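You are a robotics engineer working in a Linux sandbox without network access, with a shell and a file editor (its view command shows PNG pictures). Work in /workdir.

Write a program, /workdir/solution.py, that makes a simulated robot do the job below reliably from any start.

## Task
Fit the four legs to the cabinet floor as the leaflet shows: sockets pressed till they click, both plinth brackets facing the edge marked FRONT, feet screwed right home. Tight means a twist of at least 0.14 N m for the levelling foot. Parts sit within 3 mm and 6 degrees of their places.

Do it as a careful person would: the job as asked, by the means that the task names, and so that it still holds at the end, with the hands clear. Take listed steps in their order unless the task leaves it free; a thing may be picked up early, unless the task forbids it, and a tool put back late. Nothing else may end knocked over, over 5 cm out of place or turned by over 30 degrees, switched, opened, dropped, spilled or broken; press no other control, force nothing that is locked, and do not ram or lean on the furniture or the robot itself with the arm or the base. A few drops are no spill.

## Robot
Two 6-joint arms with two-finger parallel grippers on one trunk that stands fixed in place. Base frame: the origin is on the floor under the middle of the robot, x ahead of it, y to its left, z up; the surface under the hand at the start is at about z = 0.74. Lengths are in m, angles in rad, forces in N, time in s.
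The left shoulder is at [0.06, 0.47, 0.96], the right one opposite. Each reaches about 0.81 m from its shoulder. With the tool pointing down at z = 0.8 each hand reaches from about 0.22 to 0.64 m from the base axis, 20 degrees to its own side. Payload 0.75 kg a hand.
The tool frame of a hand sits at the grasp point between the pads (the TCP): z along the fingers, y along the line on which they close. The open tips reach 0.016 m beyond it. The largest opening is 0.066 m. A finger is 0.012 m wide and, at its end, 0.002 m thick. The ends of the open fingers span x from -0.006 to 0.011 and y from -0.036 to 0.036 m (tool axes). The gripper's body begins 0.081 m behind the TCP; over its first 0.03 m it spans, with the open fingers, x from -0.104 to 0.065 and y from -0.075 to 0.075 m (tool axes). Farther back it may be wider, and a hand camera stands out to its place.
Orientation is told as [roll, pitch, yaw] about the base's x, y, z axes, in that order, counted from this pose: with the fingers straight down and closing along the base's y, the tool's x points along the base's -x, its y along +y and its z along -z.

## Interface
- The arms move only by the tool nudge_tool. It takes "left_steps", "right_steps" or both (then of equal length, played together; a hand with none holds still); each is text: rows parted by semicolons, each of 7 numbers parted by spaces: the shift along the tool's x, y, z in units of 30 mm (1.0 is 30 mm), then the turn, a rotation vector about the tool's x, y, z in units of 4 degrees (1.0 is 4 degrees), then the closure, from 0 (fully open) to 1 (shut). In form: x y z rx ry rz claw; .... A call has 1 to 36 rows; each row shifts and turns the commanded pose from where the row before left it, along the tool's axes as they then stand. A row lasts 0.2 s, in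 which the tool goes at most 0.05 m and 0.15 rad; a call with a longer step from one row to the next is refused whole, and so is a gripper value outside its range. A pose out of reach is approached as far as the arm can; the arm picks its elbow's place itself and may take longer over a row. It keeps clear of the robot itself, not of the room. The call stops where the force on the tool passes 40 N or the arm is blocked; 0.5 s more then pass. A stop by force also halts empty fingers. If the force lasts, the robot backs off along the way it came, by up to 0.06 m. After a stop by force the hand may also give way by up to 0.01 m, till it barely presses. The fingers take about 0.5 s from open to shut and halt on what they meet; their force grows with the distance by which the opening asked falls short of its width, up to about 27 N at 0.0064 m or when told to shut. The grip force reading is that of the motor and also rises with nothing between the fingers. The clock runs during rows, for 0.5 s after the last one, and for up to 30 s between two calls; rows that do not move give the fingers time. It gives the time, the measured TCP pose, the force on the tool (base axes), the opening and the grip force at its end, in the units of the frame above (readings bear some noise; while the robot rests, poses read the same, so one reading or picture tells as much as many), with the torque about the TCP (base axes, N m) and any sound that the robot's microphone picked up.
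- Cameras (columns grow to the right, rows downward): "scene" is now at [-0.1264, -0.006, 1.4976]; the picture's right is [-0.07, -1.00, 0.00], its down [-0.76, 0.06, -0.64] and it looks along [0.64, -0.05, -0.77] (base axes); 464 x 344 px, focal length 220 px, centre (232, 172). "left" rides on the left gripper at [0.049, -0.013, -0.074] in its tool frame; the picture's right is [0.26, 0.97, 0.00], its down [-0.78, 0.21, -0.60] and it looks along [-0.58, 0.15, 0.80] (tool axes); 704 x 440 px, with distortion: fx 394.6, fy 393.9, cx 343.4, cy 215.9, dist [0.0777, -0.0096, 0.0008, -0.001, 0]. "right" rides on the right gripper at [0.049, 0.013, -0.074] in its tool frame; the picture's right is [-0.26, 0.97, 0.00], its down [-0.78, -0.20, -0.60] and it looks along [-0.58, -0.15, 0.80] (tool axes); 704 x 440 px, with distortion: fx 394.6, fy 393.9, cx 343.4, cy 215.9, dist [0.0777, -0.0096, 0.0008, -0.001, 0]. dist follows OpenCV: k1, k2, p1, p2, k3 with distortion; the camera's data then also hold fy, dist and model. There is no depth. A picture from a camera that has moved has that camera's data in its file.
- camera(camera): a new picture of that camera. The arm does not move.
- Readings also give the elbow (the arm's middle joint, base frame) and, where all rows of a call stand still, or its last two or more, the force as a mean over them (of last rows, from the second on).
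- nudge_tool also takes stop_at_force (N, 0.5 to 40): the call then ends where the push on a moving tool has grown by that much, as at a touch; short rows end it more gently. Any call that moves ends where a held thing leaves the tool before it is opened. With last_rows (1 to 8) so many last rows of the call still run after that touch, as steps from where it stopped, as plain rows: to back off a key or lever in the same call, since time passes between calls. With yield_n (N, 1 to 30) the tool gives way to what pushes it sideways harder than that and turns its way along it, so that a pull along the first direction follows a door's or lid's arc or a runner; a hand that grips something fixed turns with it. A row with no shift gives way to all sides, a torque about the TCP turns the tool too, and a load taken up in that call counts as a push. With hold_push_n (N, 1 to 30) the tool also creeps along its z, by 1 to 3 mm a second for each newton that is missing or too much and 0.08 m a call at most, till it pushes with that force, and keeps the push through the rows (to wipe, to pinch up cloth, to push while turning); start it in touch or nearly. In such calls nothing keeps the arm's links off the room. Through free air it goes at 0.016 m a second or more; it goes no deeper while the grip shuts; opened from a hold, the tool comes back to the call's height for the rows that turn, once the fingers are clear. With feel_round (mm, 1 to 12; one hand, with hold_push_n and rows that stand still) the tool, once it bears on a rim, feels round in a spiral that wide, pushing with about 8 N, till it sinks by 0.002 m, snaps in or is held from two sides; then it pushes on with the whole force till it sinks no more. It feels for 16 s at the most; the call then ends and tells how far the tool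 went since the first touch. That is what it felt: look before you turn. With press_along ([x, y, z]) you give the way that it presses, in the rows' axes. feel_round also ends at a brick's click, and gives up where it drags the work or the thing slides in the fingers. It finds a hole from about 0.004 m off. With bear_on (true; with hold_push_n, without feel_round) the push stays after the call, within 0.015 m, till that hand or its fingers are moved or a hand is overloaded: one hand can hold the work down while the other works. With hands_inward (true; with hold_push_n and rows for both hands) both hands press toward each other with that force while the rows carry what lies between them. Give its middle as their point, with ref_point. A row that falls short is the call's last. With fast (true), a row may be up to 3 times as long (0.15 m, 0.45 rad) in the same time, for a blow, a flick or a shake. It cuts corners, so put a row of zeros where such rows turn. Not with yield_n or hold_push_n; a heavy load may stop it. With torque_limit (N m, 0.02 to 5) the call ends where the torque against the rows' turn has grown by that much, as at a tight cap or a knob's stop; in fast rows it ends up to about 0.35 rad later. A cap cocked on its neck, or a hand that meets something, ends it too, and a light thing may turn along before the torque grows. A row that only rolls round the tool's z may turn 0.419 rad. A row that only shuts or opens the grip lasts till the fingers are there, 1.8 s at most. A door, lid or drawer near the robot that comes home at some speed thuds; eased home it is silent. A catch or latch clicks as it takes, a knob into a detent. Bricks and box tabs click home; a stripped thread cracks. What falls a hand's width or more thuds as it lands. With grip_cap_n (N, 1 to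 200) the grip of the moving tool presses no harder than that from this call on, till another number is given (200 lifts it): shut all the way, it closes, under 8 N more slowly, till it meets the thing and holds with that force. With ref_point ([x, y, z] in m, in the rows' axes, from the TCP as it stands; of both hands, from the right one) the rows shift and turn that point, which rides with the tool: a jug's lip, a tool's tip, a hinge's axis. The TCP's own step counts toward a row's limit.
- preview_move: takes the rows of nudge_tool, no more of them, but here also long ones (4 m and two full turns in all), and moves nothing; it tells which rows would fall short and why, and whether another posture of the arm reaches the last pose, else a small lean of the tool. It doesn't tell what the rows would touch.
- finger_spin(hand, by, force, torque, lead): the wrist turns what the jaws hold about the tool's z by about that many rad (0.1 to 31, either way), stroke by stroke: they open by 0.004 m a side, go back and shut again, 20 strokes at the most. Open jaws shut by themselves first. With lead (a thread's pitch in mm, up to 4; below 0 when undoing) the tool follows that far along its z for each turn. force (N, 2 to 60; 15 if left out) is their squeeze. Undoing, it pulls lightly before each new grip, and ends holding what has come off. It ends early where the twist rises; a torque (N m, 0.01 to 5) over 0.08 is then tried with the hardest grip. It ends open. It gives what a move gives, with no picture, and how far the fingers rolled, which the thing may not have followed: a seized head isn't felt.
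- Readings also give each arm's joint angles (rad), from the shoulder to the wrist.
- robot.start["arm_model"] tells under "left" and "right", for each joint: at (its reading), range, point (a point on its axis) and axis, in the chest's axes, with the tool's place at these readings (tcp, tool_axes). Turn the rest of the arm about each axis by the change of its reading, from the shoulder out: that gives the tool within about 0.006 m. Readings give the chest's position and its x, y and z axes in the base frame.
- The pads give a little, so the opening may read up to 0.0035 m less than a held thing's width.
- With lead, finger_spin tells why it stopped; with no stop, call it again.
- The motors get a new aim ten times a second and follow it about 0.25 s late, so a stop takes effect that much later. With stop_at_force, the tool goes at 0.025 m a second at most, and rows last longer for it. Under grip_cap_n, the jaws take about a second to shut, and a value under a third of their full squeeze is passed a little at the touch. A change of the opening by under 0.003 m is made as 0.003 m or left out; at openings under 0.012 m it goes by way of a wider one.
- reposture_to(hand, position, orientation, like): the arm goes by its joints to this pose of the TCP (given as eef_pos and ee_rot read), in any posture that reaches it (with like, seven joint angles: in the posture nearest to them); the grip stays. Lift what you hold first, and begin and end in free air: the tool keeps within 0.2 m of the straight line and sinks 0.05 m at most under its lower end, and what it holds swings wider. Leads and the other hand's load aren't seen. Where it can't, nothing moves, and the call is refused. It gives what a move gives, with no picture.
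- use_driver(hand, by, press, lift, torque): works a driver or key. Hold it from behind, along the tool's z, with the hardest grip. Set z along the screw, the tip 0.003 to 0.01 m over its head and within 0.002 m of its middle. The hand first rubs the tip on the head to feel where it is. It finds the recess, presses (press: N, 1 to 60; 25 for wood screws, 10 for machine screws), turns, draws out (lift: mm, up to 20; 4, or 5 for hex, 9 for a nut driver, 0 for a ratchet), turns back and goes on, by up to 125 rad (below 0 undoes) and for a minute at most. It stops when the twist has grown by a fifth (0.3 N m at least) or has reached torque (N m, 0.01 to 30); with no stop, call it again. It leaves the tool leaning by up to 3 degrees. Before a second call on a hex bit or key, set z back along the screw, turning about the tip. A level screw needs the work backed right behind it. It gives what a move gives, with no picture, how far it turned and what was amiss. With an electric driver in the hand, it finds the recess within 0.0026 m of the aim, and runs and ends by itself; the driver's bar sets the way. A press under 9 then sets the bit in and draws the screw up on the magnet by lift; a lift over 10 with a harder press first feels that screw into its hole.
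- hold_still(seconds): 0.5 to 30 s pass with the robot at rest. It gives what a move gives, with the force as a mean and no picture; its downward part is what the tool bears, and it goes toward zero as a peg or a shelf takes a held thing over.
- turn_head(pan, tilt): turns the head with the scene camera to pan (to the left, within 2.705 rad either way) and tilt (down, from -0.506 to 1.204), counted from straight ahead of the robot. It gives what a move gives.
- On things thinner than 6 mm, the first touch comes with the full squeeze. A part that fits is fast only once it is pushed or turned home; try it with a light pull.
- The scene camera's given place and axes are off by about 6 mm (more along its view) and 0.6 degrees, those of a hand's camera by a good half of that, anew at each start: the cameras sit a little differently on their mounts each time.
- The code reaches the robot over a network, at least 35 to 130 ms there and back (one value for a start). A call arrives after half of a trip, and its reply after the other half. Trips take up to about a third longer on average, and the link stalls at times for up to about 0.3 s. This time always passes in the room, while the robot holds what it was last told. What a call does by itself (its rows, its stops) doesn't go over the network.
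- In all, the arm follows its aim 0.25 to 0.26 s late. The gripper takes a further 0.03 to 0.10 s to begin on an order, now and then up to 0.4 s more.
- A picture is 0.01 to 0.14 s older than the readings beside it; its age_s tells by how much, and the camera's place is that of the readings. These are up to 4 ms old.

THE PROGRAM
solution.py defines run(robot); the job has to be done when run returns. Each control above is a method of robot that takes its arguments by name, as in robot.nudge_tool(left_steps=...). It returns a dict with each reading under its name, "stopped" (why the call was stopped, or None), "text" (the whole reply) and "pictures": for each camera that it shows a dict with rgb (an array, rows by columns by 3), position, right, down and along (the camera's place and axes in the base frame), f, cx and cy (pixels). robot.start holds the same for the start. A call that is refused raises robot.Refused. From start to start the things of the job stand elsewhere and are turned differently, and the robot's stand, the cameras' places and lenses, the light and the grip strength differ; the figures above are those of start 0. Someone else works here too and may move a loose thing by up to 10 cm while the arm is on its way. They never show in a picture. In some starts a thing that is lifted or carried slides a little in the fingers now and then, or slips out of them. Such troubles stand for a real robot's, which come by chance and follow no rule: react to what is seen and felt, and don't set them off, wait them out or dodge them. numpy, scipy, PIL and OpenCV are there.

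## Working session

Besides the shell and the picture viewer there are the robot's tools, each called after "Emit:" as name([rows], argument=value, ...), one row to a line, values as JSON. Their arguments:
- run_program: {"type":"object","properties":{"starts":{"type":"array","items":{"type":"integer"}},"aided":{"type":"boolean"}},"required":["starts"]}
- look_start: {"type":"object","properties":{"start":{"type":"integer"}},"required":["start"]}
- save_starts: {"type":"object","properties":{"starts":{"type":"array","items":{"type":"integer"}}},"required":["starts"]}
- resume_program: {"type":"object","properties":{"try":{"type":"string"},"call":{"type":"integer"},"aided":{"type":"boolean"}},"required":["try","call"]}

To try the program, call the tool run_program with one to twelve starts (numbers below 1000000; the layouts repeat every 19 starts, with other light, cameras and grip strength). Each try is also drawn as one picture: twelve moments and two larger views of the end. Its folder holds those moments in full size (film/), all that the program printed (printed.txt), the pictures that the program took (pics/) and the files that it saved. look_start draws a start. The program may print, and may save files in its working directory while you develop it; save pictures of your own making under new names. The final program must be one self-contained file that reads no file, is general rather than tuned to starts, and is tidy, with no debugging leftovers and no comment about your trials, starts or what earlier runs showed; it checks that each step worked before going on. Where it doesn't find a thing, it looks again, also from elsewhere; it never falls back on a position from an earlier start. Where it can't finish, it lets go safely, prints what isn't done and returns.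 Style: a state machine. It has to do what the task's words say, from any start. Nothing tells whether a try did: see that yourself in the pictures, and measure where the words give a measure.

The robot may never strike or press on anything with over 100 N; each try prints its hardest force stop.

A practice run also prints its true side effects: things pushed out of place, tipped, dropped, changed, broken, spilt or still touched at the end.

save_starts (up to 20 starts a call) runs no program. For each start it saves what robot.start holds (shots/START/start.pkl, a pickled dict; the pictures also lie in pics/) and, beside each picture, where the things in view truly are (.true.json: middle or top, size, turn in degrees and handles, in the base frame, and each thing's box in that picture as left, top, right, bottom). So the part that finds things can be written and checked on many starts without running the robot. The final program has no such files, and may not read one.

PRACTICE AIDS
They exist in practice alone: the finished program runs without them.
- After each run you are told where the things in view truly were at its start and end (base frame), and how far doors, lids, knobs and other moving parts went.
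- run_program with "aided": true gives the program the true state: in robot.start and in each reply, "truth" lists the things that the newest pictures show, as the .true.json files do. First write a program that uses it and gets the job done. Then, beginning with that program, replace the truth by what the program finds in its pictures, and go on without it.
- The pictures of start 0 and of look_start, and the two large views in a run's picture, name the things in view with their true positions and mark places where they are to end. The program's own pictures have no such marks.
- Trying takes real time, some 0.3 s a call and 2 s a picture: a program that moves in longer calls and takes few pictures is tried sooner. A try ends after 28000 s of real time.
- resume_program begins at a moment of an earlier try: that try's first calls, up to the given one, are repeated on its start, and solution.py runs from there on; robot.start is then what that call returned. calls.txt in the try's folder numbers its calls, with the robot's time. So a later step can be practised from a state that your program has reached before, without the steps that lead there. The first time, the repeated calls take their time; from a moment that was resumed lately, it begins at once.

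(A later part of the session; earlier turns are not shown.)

```bash
cd /workdir && cat src/30_vision.py src/40_arm.py
```

```text
# ----------------------------------------------------------------------------
# Fitting the models to pictures
# ----------------------------------------------------------------------------

class Picture:
    """One camera picture. pose is where the camera is believed to be, and white how it shows the floor.
    screens are the shapes that stand in its view, as (shape, pose in the camera's frame, margin)."""

    def __init__(self, data):
        self.rgb = np.asarray(data["rgb"], np.float32)
        self.size = np.array(self.rgb.shape[1::-1])
        self.focal = np.array([data["f"], data.get("fy", data["f"])], float)
        self.centre = np.array([data["cx"], data["cy"]], float)
        self.dist = np.array(data.get("dist", np.zeros(5)), float)
        self.pose = frame(data["position"], nearest_rotation(np.array([data["right"], data["down"], data["along"]]).T))
        self.screens = []
        self.channels = {}
        self.white = np.full(3, 200.0)

    def showing(self, rgb):
        """A picture of the same camera with other contents."""
        other = copy.copy(self)
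        other.rgb, other.screens, other.channels = rgb, [], {}
        return other

    def behind(self, things, margin):
        """The same picture with further screens, for shapes at poses in the base frame."""
        other = copy.copy(self)
        other.screens = self.screens + [(shape, inverse(self.pose) @ pose, margin) for shape, pose in things]
        return other

    def pixels(self, points):
        """Pixels of points given in the camera's frame."""
        xy = np.clip(points[..., :2] / np.maximum(points[..., 2:], 1e-4), -1.5, 1.5)
        x, y = xy[..., 0], xy[..., 1]
        k1, k2, p1, p2, k3 = self.dist
        r2 = x * x + y * y
        gain = 1 + r2 * (k1 + r2 * (k2 + r2 * k3))
        return np.stack([x * gain + 2 * p1 * x * y + p2 * (r2 + 2 * x * x),
                         y * gain + p1 * (r2 + 2 * y * y) + 2 * p2 * x * y], -1) * self.focal + self.centre

    def project(self, points):
        return self.pixels(moved(inverse(self.pose), points))

    def on_plane(self, pixels, z):
        """Where the sight lines of the pixels meet the level z."""
        matrix = np.array([[self.focal[0], 0, self.centre[0]], [0, self.focal[1], self.centre[1]], [0, 0, 1]])
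        flat = cv2.undistortPoints(np.array(pixels, float).reshape(-1, 1, 2), matrix, self.dist)[:, 0]
        rays = np.c_[flat, np.ones(len(flat))] @ self.pose[:3, :3].T
        return self.pose[:3, 3] + rays * ((z - self.pose[2, 3]) / np.minimum(rays[:, 2], -1e-3))[:, None]

    def colours_at(self, points):
        """The colours of those of the points that are in plain view."""
        pixels = self.project(points)
        x, y = pixels[self.inside(pixels) & ~self.hidden(moved(inverse(self.pose), points))].astype(int).T
        return self.rgb[y, x]

    def inside(self, pixels, border=3):
        return np.all((pixels >= border) & (pixels < self.size - border), -1)

    def channel(self, colour):
        """The picture in values in which things of that colour are low."""
        if colour not in self.channels:
            rgb = cv2.GaussianBlur(self.rgb, (0, 0), 0.8)
            r, g, b = rgb.transpose(2, 0, 1)
            if colour == "black":
                layers = [np.log(rgb.mean(2) + 25)]
            elif colour == "white":
                layers = [-np.log(np.minimum(r, b) + 60)]
            elif colour == "orange":
                layers = [2.0 * np.log((g + 20) / (r + 20)), 0.4 * np.log(r + 25)]
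            else:
                layers = [1.5 * np.log((r + 25) / (b + 25)), np.log(g + 25)]
            self.channels[colour] = [layer.astype(np.float32) for layer in layers]
        return self.channels[colour]

    def edge_maps(self, colour):
        """Half-size maps of how near an edge of each direction is: sixteen directions in
        which the colour begins, then eight for edges of either sign."""
        if (colour, "edges") not in self.channels:
            small = [cv2.resize(layer, None, fx=0.5, fy=0.5, interpolation=cv2.INTER_AREA) for layer in self.channel(colour)]
            slopes = np.array([[cv2.Sobel(layer, -1, dx, 1 - dx) / 8 for dx in (1, 0)] for layer in small])
            total = np.sum(slopes ** 2, (0, 1)) + 1e-9
            maps = np.empty((24,) + total.shape, np.float32)
            for k in range(8):
                across = np.float32(np.cos(k * np.pi / 8)) * slopes[:, 0] + np.float32(np.sin(k * np.pi / 8)) * slopes[:, 1]
                power = np.sum(across ** 2, 0)
                strength = np.maximum(np.sqrt(power) * (power / total) ** 4 - 0.008, 0)
                strength /= strength + 0.04
                for index, part in ((k, across[0] < 0), (k + 8, across[0] >= 0)):
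                    widened = cv2.dilate(strength * part, np.ones((3, 3), np.uint8))
                    maps[index] = 0.7 * cv2.GaussianBlur(widened, (0, 0), 1.0) + 0.3 * strength * part
                maps[k + 16] = np.maximum(maps[k], maps[k + 8])
            self.channels[colour, "edges"] = maps
        return self.channels[colour, "edges"]

    def hidden(self, points):
        """Whether points in the camera's frame lie behind one of the screens."""
        hit = np.zeros(len(points), bool)
        for shape, pose, margin in self.screens:
            back = inverse(pose)
            hit |= shape.blocks(back[:3, 3], moved(back, points), margin=margin)
        return hit

    def covered(self, level, edge=0.0):
        """A half-size mask of where the screens hide the level z, or where that lies short of x = edge."""
        grid = np.stack(np.meshgrid(np.arange(2, self.size[0], 4), np.arange(2, self.size[1], 4)), -1)
        points = self.on_plane(grid, level)
        mask = np.uint8(self.hidden(moved(inverse(self.pose), points)) | (points[:, 0] < edge)).reshape(grid.shape[:2])
        return cv2.dilate(cv2.resize(mask, tuple(self.size // 2), interpolation=cv2.INTER_NEAREST), np.ones((5, 5))) > 0

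    def shows(self, colour):
        """A half-size mask of what has that colour."""
        small = cv2.resize(cv2.GaussianBlur(self.rgb, (0, 0), 1.2), tuple(self.size // 2), interpolation=cv2.INTER_AREA)
        r, g, b = ((small + 4) / (self.white + 4)).transpose(2, 0, 1)
        return {"black": (r < 0.55) & (b > (0.45 + 0.7 * r) * r) & (b < 1.25 * r + 0.02),
                "grey": (g > 0.25) & (g < 0.82) & (b > 0.82 * r) & (b < 1.15 * r),
                "orange": (r > 0.3) & (g < 0.7 * r) & (b < 0.5 * r),
                "blue": b > 1.25 * r + 0.04}[colour]

    def spots(self, mask, z, step, within=2.0):
        """The points of a level grid over the table that show within a half-size mask."""
        grid = np.mgrid[0.18:0.92:step, -0.66:0.66:step].reshape(2, -1).T
        points = moved(inverse(self.pose), np.c_[grid, np.full(len(grid), z)])
        pixels = self.pixels(points)
        index = np.flatnonzero(self.inside(pixels) & (points[:, 2] > 0.05) & (np.linalg.norm(points, axis=1) < within))
        x, y = (pixels[index] / 2).astype(int).T
        return grid[index[mask[y, x]]]


class Outline:
    """The visible edge samples of a shape at a pose in the camera's frame. A whole
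    outline keeps those that lie outside the picture or behind its screens."""

    def __init__(self, picture, shape, pose, whole=False):
        eye = inverse(pose)[:3, 3]
        points, tangents, sides = shape.samples(eye)
        placed = moved(pose, points)
        index = np.flatnonzero((placed[:, 2] > 0.01) & (whole | picture.inside(picture.pixels(placed))))
        index = index[~shape.blocks(eye, points[index], margin=-0.0002)]
        index = index if whole else index[~picture.hidden(placed[index])]
        points, tangents, sides = points[index], tangents[index], sides[index].astype(float)
        sight = points - eye
        left = unit(np.cross(tangents, sight)) * np.linalg.norm(sight, axis=1, keepdims=True) * 2 / picture.focal[0]
        covered = [shape.blocks(eye, points + way * left, length=9.0).astype(float) for way in (1, -1)]
        self.sides = np.where(sides != 0, sides, covered[0] - covered[1])
        self.points, self.edges = points, (points, tangents, self.sides)
        self.pixels = picture.pixels(moved(pose, points))
        self.along = unit(picture.pixels(moved(pose, points + 1e-4 * tangents)) - self.pixels)
        self.normals = np.c_[self.along[:, 1], -self.along[:, 0]]


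def edge_strength(picture, colour, outline, reach):
    """How much of an edge there is at each whole step across each sample, from -reach to reach."""
    steps = np.arange(-reach - 2, reach + 3, dtype=np.float32)
    grid = (outline.pixels[:, None, None] + outline.normals[:, None, None] * steps[:, None]
            + outline.along[:, None, None] * np.array([-1.5, 0, 1.5])[:, None, None]).astype(np.float32)
    grid = grid.reshape(-1, len(steps), 2)
    slopes = []
    for layer in picture.channel(colour):
        profile = cv2.remap(layer, grid, None, cv2.INTER_LINEAR, borderMode=cv2.BORDER_REPLICATE)
        profile = profile.reshape(-1, 3, len(steps)).mean(1)
        slopes.append((profile[:, 2:] - profile[:, :-2]) / 2)
    strength = np.sqrt(sum(slope ** 2 for slope in slopes))
    if colour != "grey":
        strength[slopes[0] * outline.sides[:, None] > 0] = 0
    return strength


def find_edges(picture, colour, outline, reach):
    """For each sample the offset to the likeliest edge across it, and that edge's weight."""
    strength = edge_strength(picture, colour, outline, reach)
    before, here, after = strength[:, :-2], strength[:, 1:-1], strength[:, 2:]
    steps = np.arange(-reach, reach + 1)
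    merit = np.where((here >= before) & (here > after), here / (here + 0.04), 0) * np.exp(-0.5 * (steps / (0.8 * reach)) ** 2)
    pick = (np.arange(len(here)), merit.argmax(1))
    bend = np.minimum(before[pick] - 2 * here[pick] + after[pick], -1e-9)
    offsets = steps[pick[1]] + np.clip(0.5 * (before[pick] - after[pick]) / bend, -0.5, 0.5)
    return offsets, np.where(merit[pick] > 0, np.clip((here[pick] - 0.012) / 0.03, 0, 1), 0)


class Fit:
    """A fitted pose in the camera's frame. match is the share of the sure edges that were
    found, support their number, and information what the picture alone tells of the pose."""

    def __init__(self, pose, match=0.0, support=0.0, information=np.zeros((6, 6))):
        self.pose, self.match, self.support, self.information = pose, match, support, information


def pose_slopes(picture, pose, points, normals):
    """Pixels of the points, and how they move across their edges with a twist of the pose."""
    pixels = picture.pixels(moved(pose, points))
    step = 1e-5
    rate = np.stack([np.sum((picture.pixels(moved(pose, points + step * axis)) - pixels) * normals, 1)
                     for axis in np.eye(3)], 1) / step
    return pixels, np.c_[rate, np.cross(points, rate)]


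def refine(picture, shape, pose, doubt, prior=None, reaches=(6, 4, 3, 2)):
    """Pulls a pose in the camera's frame onto the picture's edges. It is held to the prior
    pose as far as doubt, the covariance of its twist, demands."""
    prior = pose if prior is None else prior
    stiffness = np.linalg.inv(doubt)
    for reach in reaches:
        outline = Outline(picture, shape, pose)
        if len(outline.points) < 8:
            return Fit(pose)
        offsets, weights = find_edges(picture, shape.colour, outline, reach)
        targets = outline.pixels + outline.normals * offsets[:, None]
        for width in (0.7 * reach, 0.45 * reach, 0.3 * reach):
            pixels, slopes = pose_slopes(picture, pose, outline.points, outline.normals)
            misses = np.sum((targets - pixels) * outline.normals, 1)
            trust = weights / (1 + (misses / max(width, 0.8)) ** 2) ** 2 / max(width, 0.8) ** 2
            information = slopes.T @ (slopes * trust[:, None])
            pull = slopes.T @ (trust * misses) - stiffness @ gap(prior, pose)
            pose = nudged(pose, np.linalg.solve(information + stiffness, pull))
    hits = weights * np.exp(-0.5 * (misses / 1.2) ** 2)
    sure = outline.sides != 0
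    return Fit(pose, hits[sure].sum() / max(sure.sum(), 1), hits.sum(), information)


def merits(picture, colour, points, tangents, sides, poses, covered=None):
    """How well edge samples lie on the picture's edges at each of many poses in the camera's frame."""
    keep = slice(None, None, 1 + len(points) // 110)
    sides = sides[keep] * (colour != "grey")
    turns = poses[:, :3, :3].transpose(0, 2, 1).astype(np.float32)
    points = points[keep].astype(np.float32) @ turns + poses[:, None, :3, 3].astype(np.float32)
    tangents = tangents[keep].astype(np.float32) @ turns
    along = tangents[..., :2] - points[..., :2] * (tangents[..., 2:] / points[..., 2:])
    direction = np.rint(np.arctan2(-along[..., 0], along[..., 1]) * (8 / np.pi)).astype(int)
    layer = np.where(sides == 0, 16 + direction % 8, (direction + 8 * (sides < 0)) % 16)
    pixels = picture.pixels(points)
    x, y = np.clip(np.rint(pixels / 2 - 0.25).astype(int), 0, picture.size // 2 - 1).transpose(2, 0, 1)
    seen = picture.inside(pixels) if covered is None else picture.inside(pixels) & ~covered[y, x]
    return np.where(seen, picture.edge_maps(colour)[layer, y, x], 0.15).mean(1)


def locate(picture, shape, pose, doubt, count=2000, tries=3):
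    """Searches round a pose in the camera's frame, as far as the doubt in it suggests,
    and refines the likeliest finds."""
    outline = Outline(picture, shape, pose)
    if len(outline.points) < 8:
        return Fit(pose)
    random, root = np.random.default_rng(0), np.linalg.cholesky(doubt)

    def rate(draws):
        return merits(picture, shape.colour, *outline.edges, twisted(pose, draws @ root.T)) * (1 - 0.006 * np.sum(draws ** 2, 1))

    draws = random.normal(size=(count, 6))
    draws = draws[np.argsort(-rate(draws))[:12]]
    for width in (0.3, 0.15, 0.07):
        near = draws[:, None] + random.normal(size=(12, 40, 6)) * width * (np.arange(40) > 0)[:, None]
        rating = rate(near.reshape(-1, 6)).reshape(12, 40)
        draws = near[np.arange(12), rating.argmax(1)]
    starts = [pose] + list(twisted(pose, draws[np.argsort(-rating.max(1))[:tries]] @ root.T))
    return max((refine(picture, shape, start, doubt, pose) for start in starts), key=lambda fit: fit.support * (1 + fit.match))


def detect(picture, shape, rest, spots, yaws, most, spacing=0.025):
    """The likeliest poses of a shape that lies in its resting pose at one of the spots, turned by one of the yaws."""
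    view, covered = inverse(picture.pose), picture.covered(rest[2, 3])
    tiles = np.floor(spots / (4 * spacing))
    ratings, poses = [np.zeros(0)], [np.zeros((0, 4, 4))]
    for tile in np.unique(tiles, axis=0):
        here = spots[np.all(tiles == tile, 1)]
        for k, yaw in enumerate(yaws):
            middle = upright(*here.mean(0), 0, yaw) @ rest
            if k % 3 == 0:
                outline = Outline(picture, shape, view @ middle, whole=True)
            poses.append(np.tile(middle, (len(here), 1, 1)))
            poses[-1][:, :2, 3] += here - here.mean(0)
            ratings.append(merits(picture, shape.colour, *outline.edges, view @ poses[-1], covered))
    ratings, poses, finds = np.concatenate(ratings), np.concatenate(poses), []
    while len(finds) < most and ratings.max(initial=0) > 0.25:
        finds.append(poses[ratings.argmax()])
        ratings[np.linalg.norm(poses[:, :2, 3] - finds[-1][:2, 3], axis=1) < spacing] = 0
    return finds
# ----------------------------------------------------------------------------
# One arm: its true pose, and moves that allow for its sag and friction
# ----------------------------------------------------------------------------

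JOINTS = [0, 1, 3, 4, 5, 6]
FULL_OPENING, FULL_SQUEEZE = 0.066, 200
SAG = np.array([0, -21, -6, 0, 0, 0]) / 1e3
PLAY = np.array([3.6, 13, 2, 0.3, 0.3, 2]) / 1e3
STIFFNESS = np.array([65, 215, 215, 31, 60, 20])
# Joint offsets, tool twist, give of four joints under gravity, and the shoulder's twist.
ERROR_SIGMA = np.r_[np.array([1.5, 1, 1, 3.5, 2.5, 3]) * DEG, spread(0.7, 1.5, 0.2, 0.2),
                    [0.02, 0.03, 0.03, 0.04], spread(1.5, 1.5, 0.3, 0.3)]
STILL = np.zeros(6)


def screws(axes, pivots, point):
    """Columns of the shift and turn at a point for unit turns about the axes."""
    return np.vstack([np.cross(axes, point - pivots).T, axes.T])


def split(pose, other):
    """The way between two poses as rows that the robot accepts."""
    way = gap(pose, other)
    count = int(max(np.linalg.norm(way[:3]) / 0.049, np.linalg.norm(way[3:]) / 0.147)) + 1
    stops = [blend(pose, other, k / count) for k in range(count + 1)]
    return [gap(a, b) for a, b in zip(stops, stops[1:])]


class Arm:
    """Poses are those of the true tool. goal holds the joint angles that the last row was to
    reach, aim what the motors were told for that, slack the part of it that friction takes, and
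    load the part that makes the tool push."""

    def __init__(self, robot, side):
        self.robot, self.side = robot, side
        self.sign = 1 if side == "left" else -1
        model, chest = robot.start["arm_model"][side], np.array(robot.start["chest position"])
        self.zero = np.array(model["at"])[JOINTS]
        self.limits = np.array(model["range"])[JOINTS].T
        self.pivots = np.array(model["point"])[JOINTS] + chest
        self.axes = unit(np.array(model["axis"])[JOINTS])
        self.tip = frame(model["tcp"] + chest, nearest_rotation(np.array(model["tool_axes"]).T))
        self.shoulder = self.pivots[1]
        self.span = np.linalg.norm(np.diff(self.pivots[[1, 2, 4]], axis=0), axis=1).sum()
        self.lowest_rise = np.arcsin(unit(self.pivots[2] - self.shoulder)[2]) - (self.limits[1, 1] - self.zero[1])
        self.hand_length = np.linalg.norm(self.tip[:3, 3] - self.pivots[4])
        self.lens = Picture(robot.start["pictures"][side])
        self.drawn_mount = self.mount = inverse(self.tip) @ self.lens.pose
        self.errors = np.zeros(len(ERROR_SIGMA))
        self.slack = self.load = STILL
        self.claw = 0.0
        self.clicks = 0
        self.read(robot.start)
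        self.goal = self.angles
        self.anchor()

    # Kinematics

    def chain(self, angles):
        """The tool's pose as it is read, and each joint's pivot and axis, at these angles."""
        pose, pivots, axes = np.eye(4), np.empty((6, 3)), np.empty((6, 3))
        for j in range(6):
            pivots[j], axes[j] = moved(pose, self.pivots[j]), pose[:3, :3] @ self.axes[j]
            turn = exp_rot(self.axes[j] * (angles[j] - self.zero[j]))
            pose = pose @ frame(self.pivots[j] - turn @ self.pivots[j], turn)
        return pose @ self.tip, pivots, axes

    def levers(self, angles):
        """How gravity bears on the second to fifth joint."""
        pose, pivots, axes = self.chain(angles)
        arms = np.array([(pivots[2] + pivots[4]) / 2, pivots[4], pose[:3, 3], pose[:3, 3]]) - pivots[1:5]
        return arms[:, 0] * axes[1:5, 1] - arms[:, 1] * axes[1:5, 0]

    def true_chain(self, angles):
        offsets = self.errors[:6] + np.r_[0, self.levers(angles) * self.errors[12:16], 0]
        pose, pivots, axes = self.chain(angles + offsets)
        stand = nudged(frame(self.shoulder), self.errors[16:]) @ frame(-self.shoulder)
        return stand @ nudged(pose, self.errors[6:12]), moved(stand, pivots), axes @ stand[:3, :3].T

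    def error_slopes(self, angles):
        """The tool's pose, and how it shifts and turns in the base's axes with each error."""
        pose, pivots, axes = self.true_chain(angles)
        joints = screws(axes, pivots, pose[:3, 3])
        stand = np.c_[np.eye(6)[:, :3], screws(np.eye(3), self.shoulder, pose[:3, 3])]
        return pose, np.c_[joints, np.kron(np.eye(2), pose[:3, :3]), joints[:, 1:5] * self.levers(angles), stand]

    def solve(self, target, angles, chain):
        """The joint angles near the given ones that bring the chain closest to the target."""
        for _ in range(40):
            pose, pivots, axes = chain(angles)
            miss = np.r_[target[:3, 3] - pose[:3, 3], log_rot(target[:3, :3] @ pose[:3, :3].T)]
            if np.abs(miss).max() < 2e-5:
                break
            slopes = screws(axes, pivots, pose[:3, 3])
            step = np.linalg.solve(slopes.T @ slopes + 2e-5 * np.eye(6), slopes.T @ miss)
            angles = np.clip(angles + step * min(1, 0.3 / np.abs(step).max()), *self.limits)
        return angles

    def wrist(self, poses):
        """The way from the shoulder to the wrist with the tool at these poses."""
        return poses[..., :3, 3] - self.hand_length * poses[..., :3, 2] - self.shoulder

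    def posture(self, pose):
        """The joint angles for a pose, with the wrist wound up the least."""
        wrist = self.wrist(pose)
        plain = np.r_[self.axes[0, 2] * np.arctan2(wrist[1], wrist[0]), self.zero[1:3], 0, self.zero[4], 0]
        angles = self.solve(pose, plain, self.true_chain)
        if abs(angles[5]) < self.limits[1, 5]:
            return angles
        return self.solve(pose, angles * (1, 1, 1, 1, 1, -1), self.true_chain)

    def within_reach(self, pose, share=0.98):
        """The pose, drawn in toward the shoulder if it needs more than that share of the arm's span."""
        wrist = self.wrist(pose)
        excess = np.hypot(*wrist[:2]) - np.sqrt((share * self.span) ** 2 - wrist[2] ** 2)
        return shifted(pose, -max(excess, 0) * unit(wrist * (1, 1, 0)))

    @property
    def pose(self):
        return self.true_chain(self.angles)[0]

    # Moves

    def read(self, reply):
        side = self.side
        turn = Rotation.from_euler("xyz", reply[side + "_ee_rot"]).as_matrix() @ TOOL_DOWN
        angles = np.array(reply[side + "_joint angles"])[JOINTS]
        self.angles = self.solve(frame(reply[side + "_eef_pos"], turn), angles, self.chain)
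        self.opening = reply[side + "_opening"]
        self.force = np.array(reply[side + "_wrist_force"])
        self.listen(reply)
        if "commanded pose" in reply["text"]:
            self.slack, self.load, self.goal, self.aim = -SAG, STILL, self.angles, self.angles
        return reply

    def listen(self, reply):
        sounds = " ".join(line for line in reply["text"].splitlines() if line.startswith("heard"))
        self.clicks += "snap" in sounds or "click" in sounds

    def anchor(self, share=1.0):
        """Takes a share of the last miss to be lasting, so that the next rows make up for it."""
        self.goal = self.goal + share * (self.angles - self.goal)
        self.aim = self.goal + SAG + self.slack + self.load

    def rows_to(self, target, push=0.0):
        """The rows that carry the motors' aim on to the target, and beyond it for a downward push."""
        goal = self.solve(target, self.goal, self.true_chain)
        self.slack = np.clip(self.slack + 2.3 * (goal - self.goal), -PLAY, PLAY)
        pose, pivots, axes = self.chain(goal)
        self.load = -push * screws(axes, pivots, pose[:3, 3])[2] / STIFFNESS
        aim = goal + SAG + self.slack + self.load
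        rows = split(self.chain(self.aim)[0], self.chain(aim)[0])
        self.goal, self.aim = goal, aim
        return rows

    def steps(self, rows):
        values = [(*row[:3] / 0.03, *row[3:] / (4 * DEG), self.claw) for row in rows]
        return {self.side + "_steps": "; ".join(" ".join("%.5f" % value for value in row) for row in values)}

    def send(self, rows, **options):
        """Plays the rows and tells whether they ran to their end."""
        for first in range(0, len(rows), 36):
            if self.read(self.robot.nudge_tool(**self.steps(rows[first:first + 36]), **options))["stopped"]:
                return False
        return True

    def follow(self, *targets, speed=0.2, **options):
        """Goes on from the last goal through the targets in straight lines."""
        pose, rows = self.true_chain(self.goal)[0], []
        for target in targets:
            way = gap(pose, target)
            count = int(max(np.linalg.norm(way[:3]) / (0.2 * speed), np.linalg.norm(way[3:]) / 0.13)) + 1
            for k in range(count):
                rows += self.rows_to(blend(pose, target, (k + 1) / count))
            pose = target
        return self.send(rows + [STILL], **options)

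    def move(self, *targets, **options):
        """Goes through the targets from where the free tool truly is, which makes up for earlier misses."""
        self.anchor()
        return self.follow(*targets, **options)

    def press(self, *targets, push=0.0):
        """Goes through the targets, bearing down with about that force."""
        first, *others = [self.rows_to(target, push) for target in targets]
        return self.send([row / 2 for row in first for _ in range(2)] + sum(others, []) + [STILL])

    def line_up(self, target, point, heights, within):
        """Comes down toward the target by the given heights, till a point of the tool stands right above it."""
        for step, height in enumerate(heights):
            self.anchor(0.75 if step else 1.0)
            self.follow(raised(target, height))
            miss = moved(self.pose, point) - moved(raised(target, height), point)
            askew = np.linalg.norm(gap(self.pose, target)[3:])
            log("line_up", step, np.round(miss * 1e3, 1), round(askew / DEG, 2))  #dbg
            if height == heights[-1] and np.linalg.norm(miss * (1, 1, 0.4)) < within and askew < within * 800 * DEG:
                break

    def roll(self, angle, **options):
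        """Turns the tool about its own axis, by its last joint alone."""
        count = int(abs(angle) / 0.415) + 1
        return self.send([np.r_[0, 0, 0, 0, 0, angle / count]] * count + [STILL], **options)

    def centre_on(self, target):
        """Rolls the open hand round to a pose on its own axis, and makes up for its drift."""
        self.roll((self.posture(target) - self.angles)[5] * np.sign(self.axes[5] @ self.tip[:3, 2]))
        self.line_up(target, np.zeros(3), (0, 0, 0, 0), 0.002)

    def grip(self, opening, squeeze=FULL_SQUEEZE):
        self.claw = float(np.clip(1 - opening / FULL_OPENING, 0, 1))
        self.send([STILL] * 2, grip_cap_n=squeeze)

    # The hand's camera

    def look(self):
        reply = self.robot.camera(camera=self.side)
        self.listen(reply)
        picture = Picture(reply["pictures"][self.side])
        self.angles = self.solve(picture.pose @ inverse(self.drawn_mount), self.angles, self.chain)
        return self.sited(picture, self.pose)

    def sited(self, picture, pose):
        """The picture as one that is taken with the tool at that pose."""
        picture.pose, picture.white = pose @ self.mount, self.lens.white
        picture.screens = [(finger_shape(self.opening), inverse(self.mount), 0.0007)]
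        return picture

    def find_mount(self):
        """Learns where the camera sits on the hand from the fingers' edges. In the brightest
        of all its pictures so far, nothing else is dark."""
        self.lens.rgb = np.maximum(self.lens.rgb, self.look().rgb)
        drawn, fingers, doubt = inverse(self.drawn_mount), finger_shape(self.opening), doubt_of(spread(3.5, 7, 0.2, 0.2))
        outlines = self.lens.showing(np.maximum(self.lens.rgb, 0.5 * np.percentile(self.lens.rgb, 80)))
        fit = locate(outlines, fingers, drawn, doubt, count=12000)
        fit = refine(self.lens.showing(self.lens.rgb), fingers, fit.pose, doubt, drawn, reaches=(3, 2))
        log("mount", self.side, round(fit.match, 2), f6(gap(self.drawn_mount, inverse(fit.pose))))  #dbg
        if fit.match > 0.85:
            self.mount = inverse(fit.pose)
        return fit.match > 0.85


def move_together(paths):
    """Takes each arm through its own list of poses, all in step and in short rows."""
    rows = {}
    for arm, path in paths.items():
        arm.anchor()
        rows[arm] = [np.sum(arm.rows_to(pose), 0) for pose in path] + [STILL]
    for first in range(0, len(rows[arm]), 36):
        steps = {key: text for arm in paths for key, text in arm.steps(rows[arm][first:first + 36]).items()}
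        reply = arm.robot.nudge_tool(**steps)
        for arm in paths:
            arm.read(reply)
        if reply["stopped"]:
            break
```

```bash
cd /workdir && cat src/45_survey.py src/50_kinds.py src/55_planner.py src/58_strays.py
```

```text
# ----------------------------------------------------------------------------
# Calibration of both arms on the cabinet floor, whose place is tracked with them
# ----------------------------------------------------------------------------

class Survey:
    """Least squares over the sightings of the floor. The unknowns are the errors of
    both arms, then the floor's x, y, z and yaw."""

    def __init__(self, arms, floor):
        self.arms = arms
        self.state = np.r_[np.zeros(2 * len(ERROR_SIGMA)), floor[:3, 3], yaw_of(floor)]
        self.covariance = np.diag(np.r_[ERROR_SIGMA, ERROR_SIGMA, 0, 0, 0.01, 0] ** 2)
        self.loosen(15, 3)

    @property
    def floor(self):
        return upright(*self.state[-4:])

    def loosen(self, shift, turn, expected=None):
        """Allows for the floor having moved by about so many mm and degrees, from the expected pose if one is given."""
        if expected is not None:
            self.state[[-4, -3, -1]] = *expected[:2, 3], yaw_of(expected)
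        self.covariance[[-4, -3, -1], [-4, -3, -1]] += np.square([shift / 1e3, shift / 1e3, turn * DEG])
        self.prior, self.stiffness, self.sightings = self.state.copy(), np.linalg.inv(self.covariance), []

    def slopes(self, arm, angles):
        """The floor's expected pose in the camera's frame, and its twist for each unknown."""
        tool, rates = arm.error_slopes(angles)
        floor, own = self.floor, self.arms.index(arm) * len(ERROR_SIGMA) + np.arange(len(ERROR_SIGMA))
        table = np.zeros((6, len(self.state)))
        table[:3, own] = -rates[:3] - np.cross(rates[3:].T, floor[:3, 3] - tool[:3, 3]).T
        table[3:, own] = -rates[3:]
        table[[0, 1, 2, 5], [-4, -3, -2, -1]] = 1
        return inverse(tool @ arm.mount) @ floor, np.kron(np.eye(2), floor[:3, :3].T) @ table

    def sight(self, arm, picture):
        """Looks for the floor in the arm's newest picture and learns from it."""
        pose, table = self.slopes(arm, arm.angles)
        doubt = table @ self.covariance @ table.T
        unsure = np.trace(doubt[:3, :3]) > 1e-4
        fit = locate(picture, FLOOR, pose, 2 * doubt + doubt_of(spread(1, 1, 0.3, 0.3)), 8000 if unsure else 500)
        log("sight", arm.side, round(fit.match, 2), int(fit.support), f6(gap(inverse(pose) @ inverse(arm.mount), inverse(fit.pose) @ inverse(arm.mount))))  #dbg
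        shot(picture, "floor", [(FLOOR, fit.pose)])  #dbg
        if fit.match < (0.6 if unsure else 0.75) or fit.support < 35:
            return False
        at_tool = transport(inverse(fit.pose) @ inverse(arm.mount))
        noise = at_tool @ np.diag(spread(0.5, 0.5, 0.12, 0.12) ** 2) @ at_tool.T
        weight = np.linalg.inv(np.linalg.inv(fit.information + np.eye(6)) + noise)
        self.sightings.append((arm, arm.angles, fit.pose, weight))
        for robust in (False, False, True):
            self.update(robust)
        picture.pose = arm.pose @ arm.mount
        return True

    def update(self, robust):
        normal, pull = self.stiffness.copy(), self.stiffness @ (self.prior - self.state)
        for arm, angles, seen, weight in self.sightings:
            pose, table = self.slopes(arm, angles)
            miss = gap(pose, seen)
            trust = 1 / (1 + miss @ weight @ miss / 15) if robust else 1.0
            normal += trust * table.T @ weight @ table
            pull += trust * table.T @ weight @ miss
        self.covariance = np.linalg.inv(normal)
        self.state = self.state + self.covariance @ pull
        self.arms[0].errors, self.arms[1].errors = self.state[:-4].reshape(2, -1)
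# ----------------------------------------------------------------------------
# The kinds of part, the ways to hold them and the ways they can rest
# ----------------------------------------------------------------------------

PAD = np.array([0.0033, 0, 0.008])
FINGERTIP = np.array([-0.0014, 0, 0.016])
THREAD_PITCH, THREAD_LENGTH = 0.003, 0.0117
ERECT = 25 * DEG
LEGS = [(-1, 1), (-1, -1), (1, 1), (1, -1)]
FRONT_LEGS = LEGS[:2]
ALL_ROUND = range(0, 360, 15)
WORKING_TILTS = (0, 8, 15, 22, 29, 36, 43, 50)
REACHING_TILTS = WORKING_TILTS[4:]
RIGHTING_TILTS = range(57, 332, 7)


def finger_face(margin):
    """Points on the inner face of a finger that is widened by a margin, midway between the two."""
    return np.array([(x, 0, 0.016 + margin - 0.051 * share) for share in np.linspace(0, 1, 18)
                     for x in np.linspace(-0.0014 - margin - 0.0182 * share, 0.0083 + margin + 0.0104 * share, 11)])


def hold(spot, width, turns, tilts, cost=0.0):
    """Tool poses that grip a spot of a part, from each turn and with each tilt, with its width and their cost."""
    spot = (0, 0, spot) if np.isscalar(spot) else spot
    return [(tool_at(spot, turn * DEG, tilt * DEG) @ frame(-PAD), width, cost) for turn in turns for tilt in tilts]


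class Kind:
    """seat is how high the part's frame stands over the floor once it is put in, lead how far it
    slides to get there, and pushes are the forces that are tried on it in turn; the tool may be
    tilted by fit_tilt for that. A lean is a turn about the part's x and y, in degrees: stances
    gives each lean at which it can be let go, with the lean that it then tips into."""

    def __init__(self, name, shape, legs, symmetry, seat, lead, pushes, fit_tilt, holds, stances,
                 yaw_doubt=0, racked=None, thread=0.0):
        self.name, self.shape, self.legs, self.symmetry = name, shape, legs, symmetry
        self.seat, self.lead, self.pushes, self.racked = seat, lead, pushes, racked
        self.fit_tilt, self.yaw_doubt = fit_tilt * DEG, yaw_doubt * DEG
        self.thread, self.mouth, self.round = thread, lead + thread, symmetry > 2
        self.corners = np.vstack(shape.corners)
        self.bulk = Shape(shape.colour)
        self.bulk.hull(self.corners)
        self.centre = moved(holds[0][0], PAD)
        points, tangents, sides = shape.samples(np.ones(3))
        some = np.linspace(0, len(points) - 1, 100).astype(int)
        self.edges = points[some], tangents[some], 0 * sides[some]
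        roomy = finger_face(0.0025)
        clean = [(grip, cost) for grip, width, cost in holds if self.width(grip, roomy) < width + 0.005]
        self.grips, self.awkward = map(np.array, zip(*clean))
        self.releases = np.array([self.standing(lean) for lean in stances])
        self.tipping = np.array([self.tip(lean, rest) for lean, rest in stances.items()])
        self.rests = [self.standing(lean) for lean, rest in stances.items() if lean == rest]

    def width(self, grip, face=finger_face(0.0)):
        """How far apart the fingers stay when they shut on the part."""
        return sum(1 - self.shape.entries(moved(grip, (0, w, 0)), moved(grip, face), length=2).min() for w in (1, -1))

    def standing(self, lean):
        """The pose at which the part touches the level z = 0 with that lean."""
        pose = frame(rotation=exp_rot(np.radians((*lean, 0))))
        return raised(pose, -moved(pose, self.corners)[:, 2].min())

    def tip(self, lean, rest):
        """The step in its own frame by which the part tips over its lowest corner."""
        before, after = self.standing(lean), self.standing(rest)
        corner = self.corners[moved(before, self.corners)[:, 2].argmin()]
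        return inverse(before) @ shifted(after, (moved(before, corner) - moved(after, corner)) * (1, 1, 0))

    def settled(self, pose):
        """Where the part comes to rest when it is let go at that pose."""
        return pose @ self.tipping[np.argmax(self.releases[:, 2, :3] @ pose[2, :3])]

    def alike(self, pose, other):
        """Whether the part would look about the same at the two poses."""
        step = inverse(self.normalised(pose)) @ other
        turned = step[2, 2] < np.cos(20 * DEG) or not (self.round or abs(step[0, 0]) > np.cos(20 * DEG))
        return not turned and np.linalg.norm(moved(step, self.centre) - self.centre) < 0.008

    def normalised(self, pose):
        """Of the poses that look the same, the one for which the holds and rests are given."""
        if self is BRACKET and pose[2, 2] < 0:
            return pose @ frame(BRACKET_TOP * UP, np.diag([1, -1, -1]))
        if self.round and lean_of(pose) > ERECT:
            return pose @ upright(yaw=np.arctan2(-pose[2, 1], -pose[2, 0]))
        return pose @ upright(yaw=np.pi) if self is SOCKET and pose[2, 1] < pose[2, 0] else pose

    def misfit(self, grips):
        """What it costs to put the part in with these grips."""
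        tilt = np.arccos(np.clip(-grips[..., 2, 2], -1, 1))
        firm = grips[..., 2, :] @ (*PAD, 1) < self.corners[:, 2].max() + 0.002
        return np.where(firm & (tilt < self.fit_tilt), 2 * (tilt / self.fit_tilt) ** 2, np.inf)


def stable(*leans):
    return {lean: lean for lean in ((0, 0),) + leans}


SOCKET = Kind(
    "socket", socket_shape(), LEGS, symmetry=2, seat=0.0, lead=PEG_LENGTH, pushes=(12, 22, 30, 35, 45), fit_tilt=18,
    holds=(hold(0.021, 0.040, (0, 180), WORKING_TILTS)
           + hold(0.021, 0.040, (90, 270), WORKING_TILTS, 0.2)
           + hold(0.021, 0.040, (0, 90, 180, 270), RIGHTING_TILTS, 1)
           + hold(0.0025, 0.056, (0, 180), RIGHTING_TILTS, 1)),
    stances={**stable((107.5, 0), (0, 125.6), (0, 180)), (18, 0): (0, 0), (0, 14): (0, 0), (0, 28): (0, 0)},
    yaw_doubt=1.5)
TUBE = Kind(
    "tube", tube_shape(), LEGS, symmetry=4, seat=SOCKET_TOP, lead=TENON_LENGTH, pushes=(12, 22, 30), fit_tilt=18,
    holds=hold(0.040, 0.032, ALL_ROUND, WORKING_TILTS) + hold(0.040, 0.032, (0, 180), RIGHTING_TILTS, 1),
    stances=stable((0, 94.5)), yaw_doubt=7, racked=0.030)
BRACKET = Kind(
    "bracket", bracket_shape(), FRONT_LEGS, symmetry=1, seat=SOCKET_TOP + FLANGE_TOP, lead=TUBE_TOP - FLANGE_TOP,
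    pushes=(3, 10), fit_tilt=26,
    holds=(hold(0.011, 0.042, (0, 180), WORKING_TILTS)
           + hold(0.011, 0.042, (-11, 11, 169, 191), WORKING_TILTS, 0.3)
           + hold(0.011, 0.042, (-22, 22, 158, 202), WORKING_TILTS, 1.5)
           + hold(0.011, 0.042, (0, 180), RIGHTING_TILTS, 1)
           + hold((-0.030, 0, 0.011), 0.047, (0,), REACHING_TILTS)
           + hold((-0.030, 0, 0.011), 0.047, (-10, 10), REACHING_TILTS, 2)
           + hold((-0.009, -0.015, 0.011), 0.047, (90,), REACHING_TILTS)
           + hold((-0.009, -0.015, 0.011), 0.047, (80, 100), REACHING_TILTS, 2)
           + hold((-0.009, 0.015, 0.011), 0.047, (270,), REACHING_TILTS)
           + hold((-0.009, 0.015, 0.011), 0.047, (260, 280), REACHING_TILTS, 2)),
    stances={**stable((0, -90)), (0, -25): (0, 0)})
FOOT = Kind(
    "foot", foot_shape(), LEGS, symmetry=12, seat=SOCKET_TOP + TUBE_TOP + THREAD_LENGTH,
    lead=STEM_LENGTH - THREAD_LENGTH, pushes=(2, 6), fit_tilt=26,
    holds=(hold(0.008, 0.052, ALL_ROUND, WORKING_TILTS)
           + hold(0.006, 0.052, (0, 180), RIGHTING_TILTS, 1)
           + hold(-0.016, 0.019, (0, 180), RIGHTING_TILTS, 1)
           + hold(-0.016, 0.019, ALL_ROUND, (180,), 1)),
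    stances={**stable((0, 60), (0, 180)), (0, 82): (0, 60)}, racked=0.034, thread=THREAD_LENGTH)
KINDS = [SOCKET, TUBE, BRACKET, FOOT]


def on_leg(leg, height, yaw=0.0):
    """A pose on a leg's axis, in the floor's frame."""
    return upright(leg[0] * LEG_X, leg[1] * LEG_Y, height, yaw)


class Part:
    """A part on the bench. merit tells how well it was seen, and a stray one may lean on something.
    Once it is fitted it has a leg and a place in the floor's frame, and stands proud of that until it is fast."""

    def __init__(self, kind, pose, racked=False, stray=False, merit=0.0):
        self.kind, self.pose, self.racked, self.stray, self.merit = kind, pose, racked, stray, merit
        self.leg = self.place = None
        self.proud, self.fast = 0.0, False

    @property
    def middle(self):
        return moved(self.pose, self.kind.centre)

    @property
    def erect(self):
        return lean_of(self.pose) < ERECT
# ----------------------------------------------------------------------------
# Choosing grips and ways that the arms can reach without touching anything
# ----------------------------------------------------------------------------

def hand_points(opening):
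    """Points on the hand, with some room to spare round all but the fingertips."""
    points = []
    for share in (0, 0.15, 0.35, 0.6, 1.0):
        xs = np.array([-0.0014, 0.0035, 0.0083]) + share * np.array([-0.021, 0, 0.013])
        ys = opening / 2 + np.array([0, 0.002]) + share * np.array([0.005, 0.024])
        points += [(x, w * y, 0.016 - 0.051 * share) for x in xs for y in ys for w in (1, -1)]
    points += [(x, y, -0.075) for x in np.linspace(-0.108, 0.069, 7) for y in np.linspace(-0.08, 0.08, 6)]
    points += [(x, y, -0.111) for x in (-0.11, 0.071) for y in np.linspace(-0.08, 0.08, 6)]
    points += [(x, y, z) for x, z in ((0.035, -0.056), (0.072, -0.066)) for y in (-0.035, 0, 0.035)]
    points += [(x, y, z) for z in (-0.16, -0.22) for x, y in ring_points(0.06, np.arange(8) * np.pi / 4)]
    return np.array(points)


HAND = hand_points(FULL_OPENING)


class Terrain:
    """The height of everything on the table, on a grid, with each thing widened by a margin."""
    CELL, CORNER, SIZE = 0.004, np.array([0.0, -0.8]), np.array([280, 400])
    DECK_EDGE, DECK_TOP = 0.175, 0.84

    def __init__(self, table, things, margin):
        heights = np.full(self.SIZE, table, np.float32)
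        heights[:round(self.DECK_EDGE / self.CELL)] = self.DECK_TOP
        solids = [moved(pose, corners) for shape, pose in things for corners in shape.corners]
        for corners in sorted(solids, key=lambda corners: corners[:, 2].max()):
            outline = cv2.convexHull(np.ascontiguousarray(self.cells(corners)[:, ::-1]))
            cv2.fillConvexPoly(heights, outline, max(corners[:, 2].max(), table))
        width = 2 * round(margin / self.CELL) + 1
        self.heights = cv2.dilate(heights, cv2.getStructuringElement(cv2.MORPH_ELLIPSE, (width, width)))

    def cells(self, points):
        return np.clip(np.rint((points[..., :2] - self.CORNER) / self.CELL), 0, self.SIZE - 1).astype(np.int32)

    def under(self, points):
        cells = self.cells(points)
        return self.heights[cells[..., 0], cells[..., 1]]

    def clearance(self, poses, points):
        """For each pose, how high the lowest of its points stands over what is under it."""
        placed = points @ poses[..., :3, :3].swapaxes(-1, -2) + poses[..., None, :3, 3]
        return (placed[..., 2] - self.under(placed)).min(-1)


def effort(arm, tools, terrain, hand=HAND):
    """What it costs the arm to work with its tool at each of these poses; endless where it cannot."""
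    wrist, (x, y, z) = arm.wrist(tools), np.moveaxis(tools[..., :3, :3], -1, 0)
    stretch = np.linalg.norm(wrist + 0.015 * UP, axis=-1) / arm.span
    outward = unit(wrist * (1, 1, 0))
    rise, fold = np.arcsin(unit(wrist)[..., 2]), np.arccos(np.minimum(stretch, 1))
    slope, shoulder_room = (rise - fold)[..., None], rise + fold - arm.lowest_rise
    forearm = outward * np.cos(slope) + UP * np.sin(slope)
    hinge = np.cross(forearm, z)
    bend = np.sum(hinge * np.cross(UP, outward), -1)
    sway = np.sqrt(np.maximum(np.sum(hinge ** 2, -1) - bend ** 2, 0))
    roll = np.arctan2(np.sum(hinge * x, -1), np.sum(hinge * y, -1))
    lean = np.arccos(np.clip(-z[..., 2], -1, 1))
    cost = (np.maximum(stretch - 0.88, 0) / 0.06) ** 2 + (lean / (20 * DEG)) ** 2 + 0.5 * (roll / (90 * DEG)) ** 2
    cost += (np.maximum(0.5 - bend, 0) / 0.2) ** 2 + (np.maximum(0.11 - shoulder_room, 0) / 0.03) ** 2
    cost += (np.maximum(np.abs(roll) - 110 * DEG, 0) / (20 * DEG)) ** 2
    fine = (stretch < 0.972) & (stretch > 0.35) & (shoulder_room > 0) & (np.abs(roll) < 150 * DEG)
    fine &= (bend > 0.12 + 0.2 * sway) & (np.sum(forearm * z, -1) > np.cos(arm.limits[1, 4] - 0.2))
    fine[fine] = terrain.clearance(tools[fine], hand) > 0
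    return np.where(fine, cost, np.inf)


class Routes:
    """The cheapest ways for a part into one of the open seats, if need be by way of setting it
    down on the floor and taking it anew: with another grip or hand, or to stand it upright."""
    STOPS = np.mgrid[-0.1:0.05:0.035, -0.035:0.04:0.035].reshape(2, -1).T
    REGRASP = 4.0

    def __init__(self, arms, terrain, edge, kind, floor, legs, toppled):
        self.kind, self.terrain, self.floor = kind, terrain, floor
        turns = np.arange(kind.symmetry) * 2 * np.pi / kind.symmetry
        self.legs = [leg for leg in legs for _ in turns]
        homes = np.array([floor @ on_leg(leg, kind.seat, turn) for leg in legs for turn in turns])
        spots = np.array([floor @ upright(x, y, 0, yaw * DEG) for x, y in self.STOPS for yaw in ALL_ROUND])
        stances = slice(None if toppled else 1)
        released = spots[:, None] @ kind.releases[stances]
        settled = released @ kind.tipping[stances]
        free = np.minimum(terrain.clearance(released, kind.corners), terrain.clearance(settled, kind.corners)) > -0.001
        released, settled = released[free], settled[free]
        risk = 2 * np.any(np.abs(released - settled) > 0.01, (1, 2)) + 30 * np.maximum(edge + 0.13 - settled[:, 0, 3], 0)
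        self.places = np.concatenate([homes, released])
        fitting = {arm: effort(arm, homes[:, None] @ kind.grips, terrain).min(0) + kind.misfit(kind.grips) for arm in arms}
        putting = {arm: effort(arm, released[:, None] @ kind.grips, terrain) for arm in arms}
        taking = {arm: effort(arm, settled[:, None] @ kind.grips, terrain) if toppled else putting[arm] for arm in arms}
        self.onward = {arm: fitting[arm] + kind.awkward for arm in arms}
        for _ in range(5):
            self.to_go = np.min([(taking[arm] + self.onward[arm]).min(1) for arm in arms], 0) + self.REGRASP + risk
            by_stop = {arm: (putting[arm] + self.to_go[:, None]).min(0, initial=np.inf) for arm in arms}
            self.onward = {arm: np.minimum(fitting[arm], by_stop[arm]) + kind.awkward for arm in arms}

    def take(self, pose, terrain, failed):
        """The cost, arm and grip of the best way to take the part, away from the tool poses that have failed."""
        tools = pose @ self.kind.grips
        doubt = sum(3 * (np.linalg.norm((tools - tool)[:, :3] * (1, 1, 1, 20), axis=(1, 2)) < 0.6) for tool in failed)
        costs = {arm: effort(arm, tools, terrain) + onward + doubt for arm, onward in self.onward.items()}
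        arm = min(costs, key=lambda arm: costs[arm].min())
        return costs[arm].min(), arm, self.kind.grips[costs[arm].argmin()]

    def put(self, arm, grip, regrasp):
        """For the part as it is held: the cost of its best place, that place on the floor, and its leg if it is a seat."""
        fitting = np.full(len(self.legs), np.inf if regrasp else self.kind.misfit(grip))
        costs = effort(arm, self.places @ grip, self.terrain) + np.r_[fitting, self.to_go]
        best = costs.argmin()
        return costs[best], inverse(self.floor) @ self.places[best], self.legs[best] if best < len(self.legs) else None


def way_over(arm, target, terrain, points, lowest):
    """Poses that lead up, across and down to the target with the points of the tool clear of everything."""
    start, turning = arm.pose, arm.posture(target) - arm.angles
    count = int(max(apart(start, target) / 0.038, np.linalg.norm(turning[3:]) / 0.2)) + 1
    path = np.array([frame(start[:3, 3] + share * (target[:3, 3] - start[:3, 3]),
                           arm.true_chain(arm.angles + share * turning)[0][:3, :3]) for share in np.linspace(0, 1, count + 1)])
    height = max((path[:, 2, 3] - terrain.clearance(path, points)).max() + 0.018, lowest)
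    path = [arm.within_reach(raised(pose, max(height - pose[2, 3], 0))) for pose in path]
    return path[:1] + path + path[-1:] + [target]
# ----------------------------------------------------------------------------
# Finding a part however it lies, in several pictures at once
# ----------------------------------------------------------------------------

class Clue:
    """What a picture shows of a kind's colour that its screens do not account for. worth tells for each
    pixel how well a point of such a part would go there: 1 on that, 0 where nothing can be told, else less."""

    def __init__(self, picture, kind, table, edge):
        self.picture, self.kind, self.table = picture, kind, table
        self.blind, tinted = picture.covered(table, edge), picture.shows(kind.shape.colour)
        self.mask = cv2.morphologyEx(np.float32(tinted & ~self.blind), cv2.MORPH_OPEN, np.ones((2, 2)))
        outside = cv2.distanceTransform(np.uint8(~(tinted | self.blind)), cv2.DIST_L2, 3)
        self.worth = cv2.dilate(self.mask, np.ones((3, 3))) - np.clip(outside - 1, 0, 9) / 3

    def dense(self):
        """For each pixel, the share of its neighbourhood that is in the mask, against what a part should give."""
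        return cv2.GaussianBlur(self.mask, (0, 0), 6) / (0.12 if self.kind is BRACKET else 0.35)

    def spots(self):
        """The middles of the patches that are large enough for a part, as points over the table."""
        dense = self.dense()
        y, x = np.nonzero((dense > 1) & (dense == cv2.dilate(dense, np.ones((21, 21)))))
        return self.picture.on_plane(2 * np.c_[x, y], self.table + 0.025) if len(x) else []

    def at(self, points):
        pixels = self.picture.project(points)
        x, y = np.moveaxis(np.clip(pixels / 2, 0, self.picture.size // 2 - 1).astype(int), -1, 0)
        return self.worth[y, x] * self.picture.inside(pixels)

    def rate(self, poses, ground):
        """How well the part would account for this picture at each of the poses; what is under the ground is hidden."""
        points = self.kind.edges[0] @ poses[:, :3, :3].swapaxes(1, 2) + poses[:, None, :3, 3]
        filling = np.mean(self.at(points) * (points[..., 2] > ground.under(points) - 0.003), 1)
        return filling + merits(self.picture, self.kind.shape.colour, *self.kind.edges, inverse(self.picture.pose) @ poses, self.blind)


def likeliest_poses(clues, spot, ground, count=10000, most=10):
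    """Different poses near a spot at which a part accounts best for all the clues. They are
    climbed to from random ones: some at rest on the ground, some turned any way above it."""
    kind, random = clues[0].kind, np.random.default_rng(0)
    turns = Rotation.from_rotvec(np.outer(random.uniform(0, 2 * np.pi, 10 * count), UP)).as_matrix()
    rests = np.array(kind.rests)[random.integers(len(kind.rests), size=len(turns))]
    middles = spot + random.uniform(-0.05, 0.05, (len(turns), 3))
    turns, middles[:, 2] = turns @ rests[:, :3, :3], ground.under(middles) + rests[:, 2] @ (*kind.centre, 1)
    turns[::2] = Rotation.from_quat(random.normal(size=(len(turns) // 2, 4))).as_matrix()
    middles[::2, 2] += random.uniform(-0.01, 0.045, len(turns) // 2)
    seeds = np.argsort(-sum(clue.at(middles + random.normal(size=(4, *middles.shape)) * 0.007).mean(0) for clue in clues))[:count]
    poses = frames(middles[seeds], turns[seeds])

    def rate(poses):
        return sum(clue.rate(poses.reshape(-1, 4, 4) @ frame(-kind.centre), ground) for clue in clues).reshape(poses.shape[:-2])

    rating = rate(poses)
    for size, keep in (1, 300), (1, 300), (0.7, 200), (0.5, 200), (0.3, 150), (0.2, 100), (0.1, 100):
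        twists = random.normal(size=(keep, 16, 6)) * size * spread(4, 4, 12, 12) * (np.arange(16) > 0)[:, None]
        near = twisted(poses[np.argsort(-rating)[:keep], None], twists)
        rating = rate(near)
        poses, rating = near[np.arange(keep), rating.argmax(1)], rating.max(1)
    finds = []
    for pose in poses[np.argsort(-rating)] @ frame(-kind.centre):
        if not any(kind.alike(pose, other) for other in finds):
            finds.append(kind.normalised(pose))
    return finds[:most]
```

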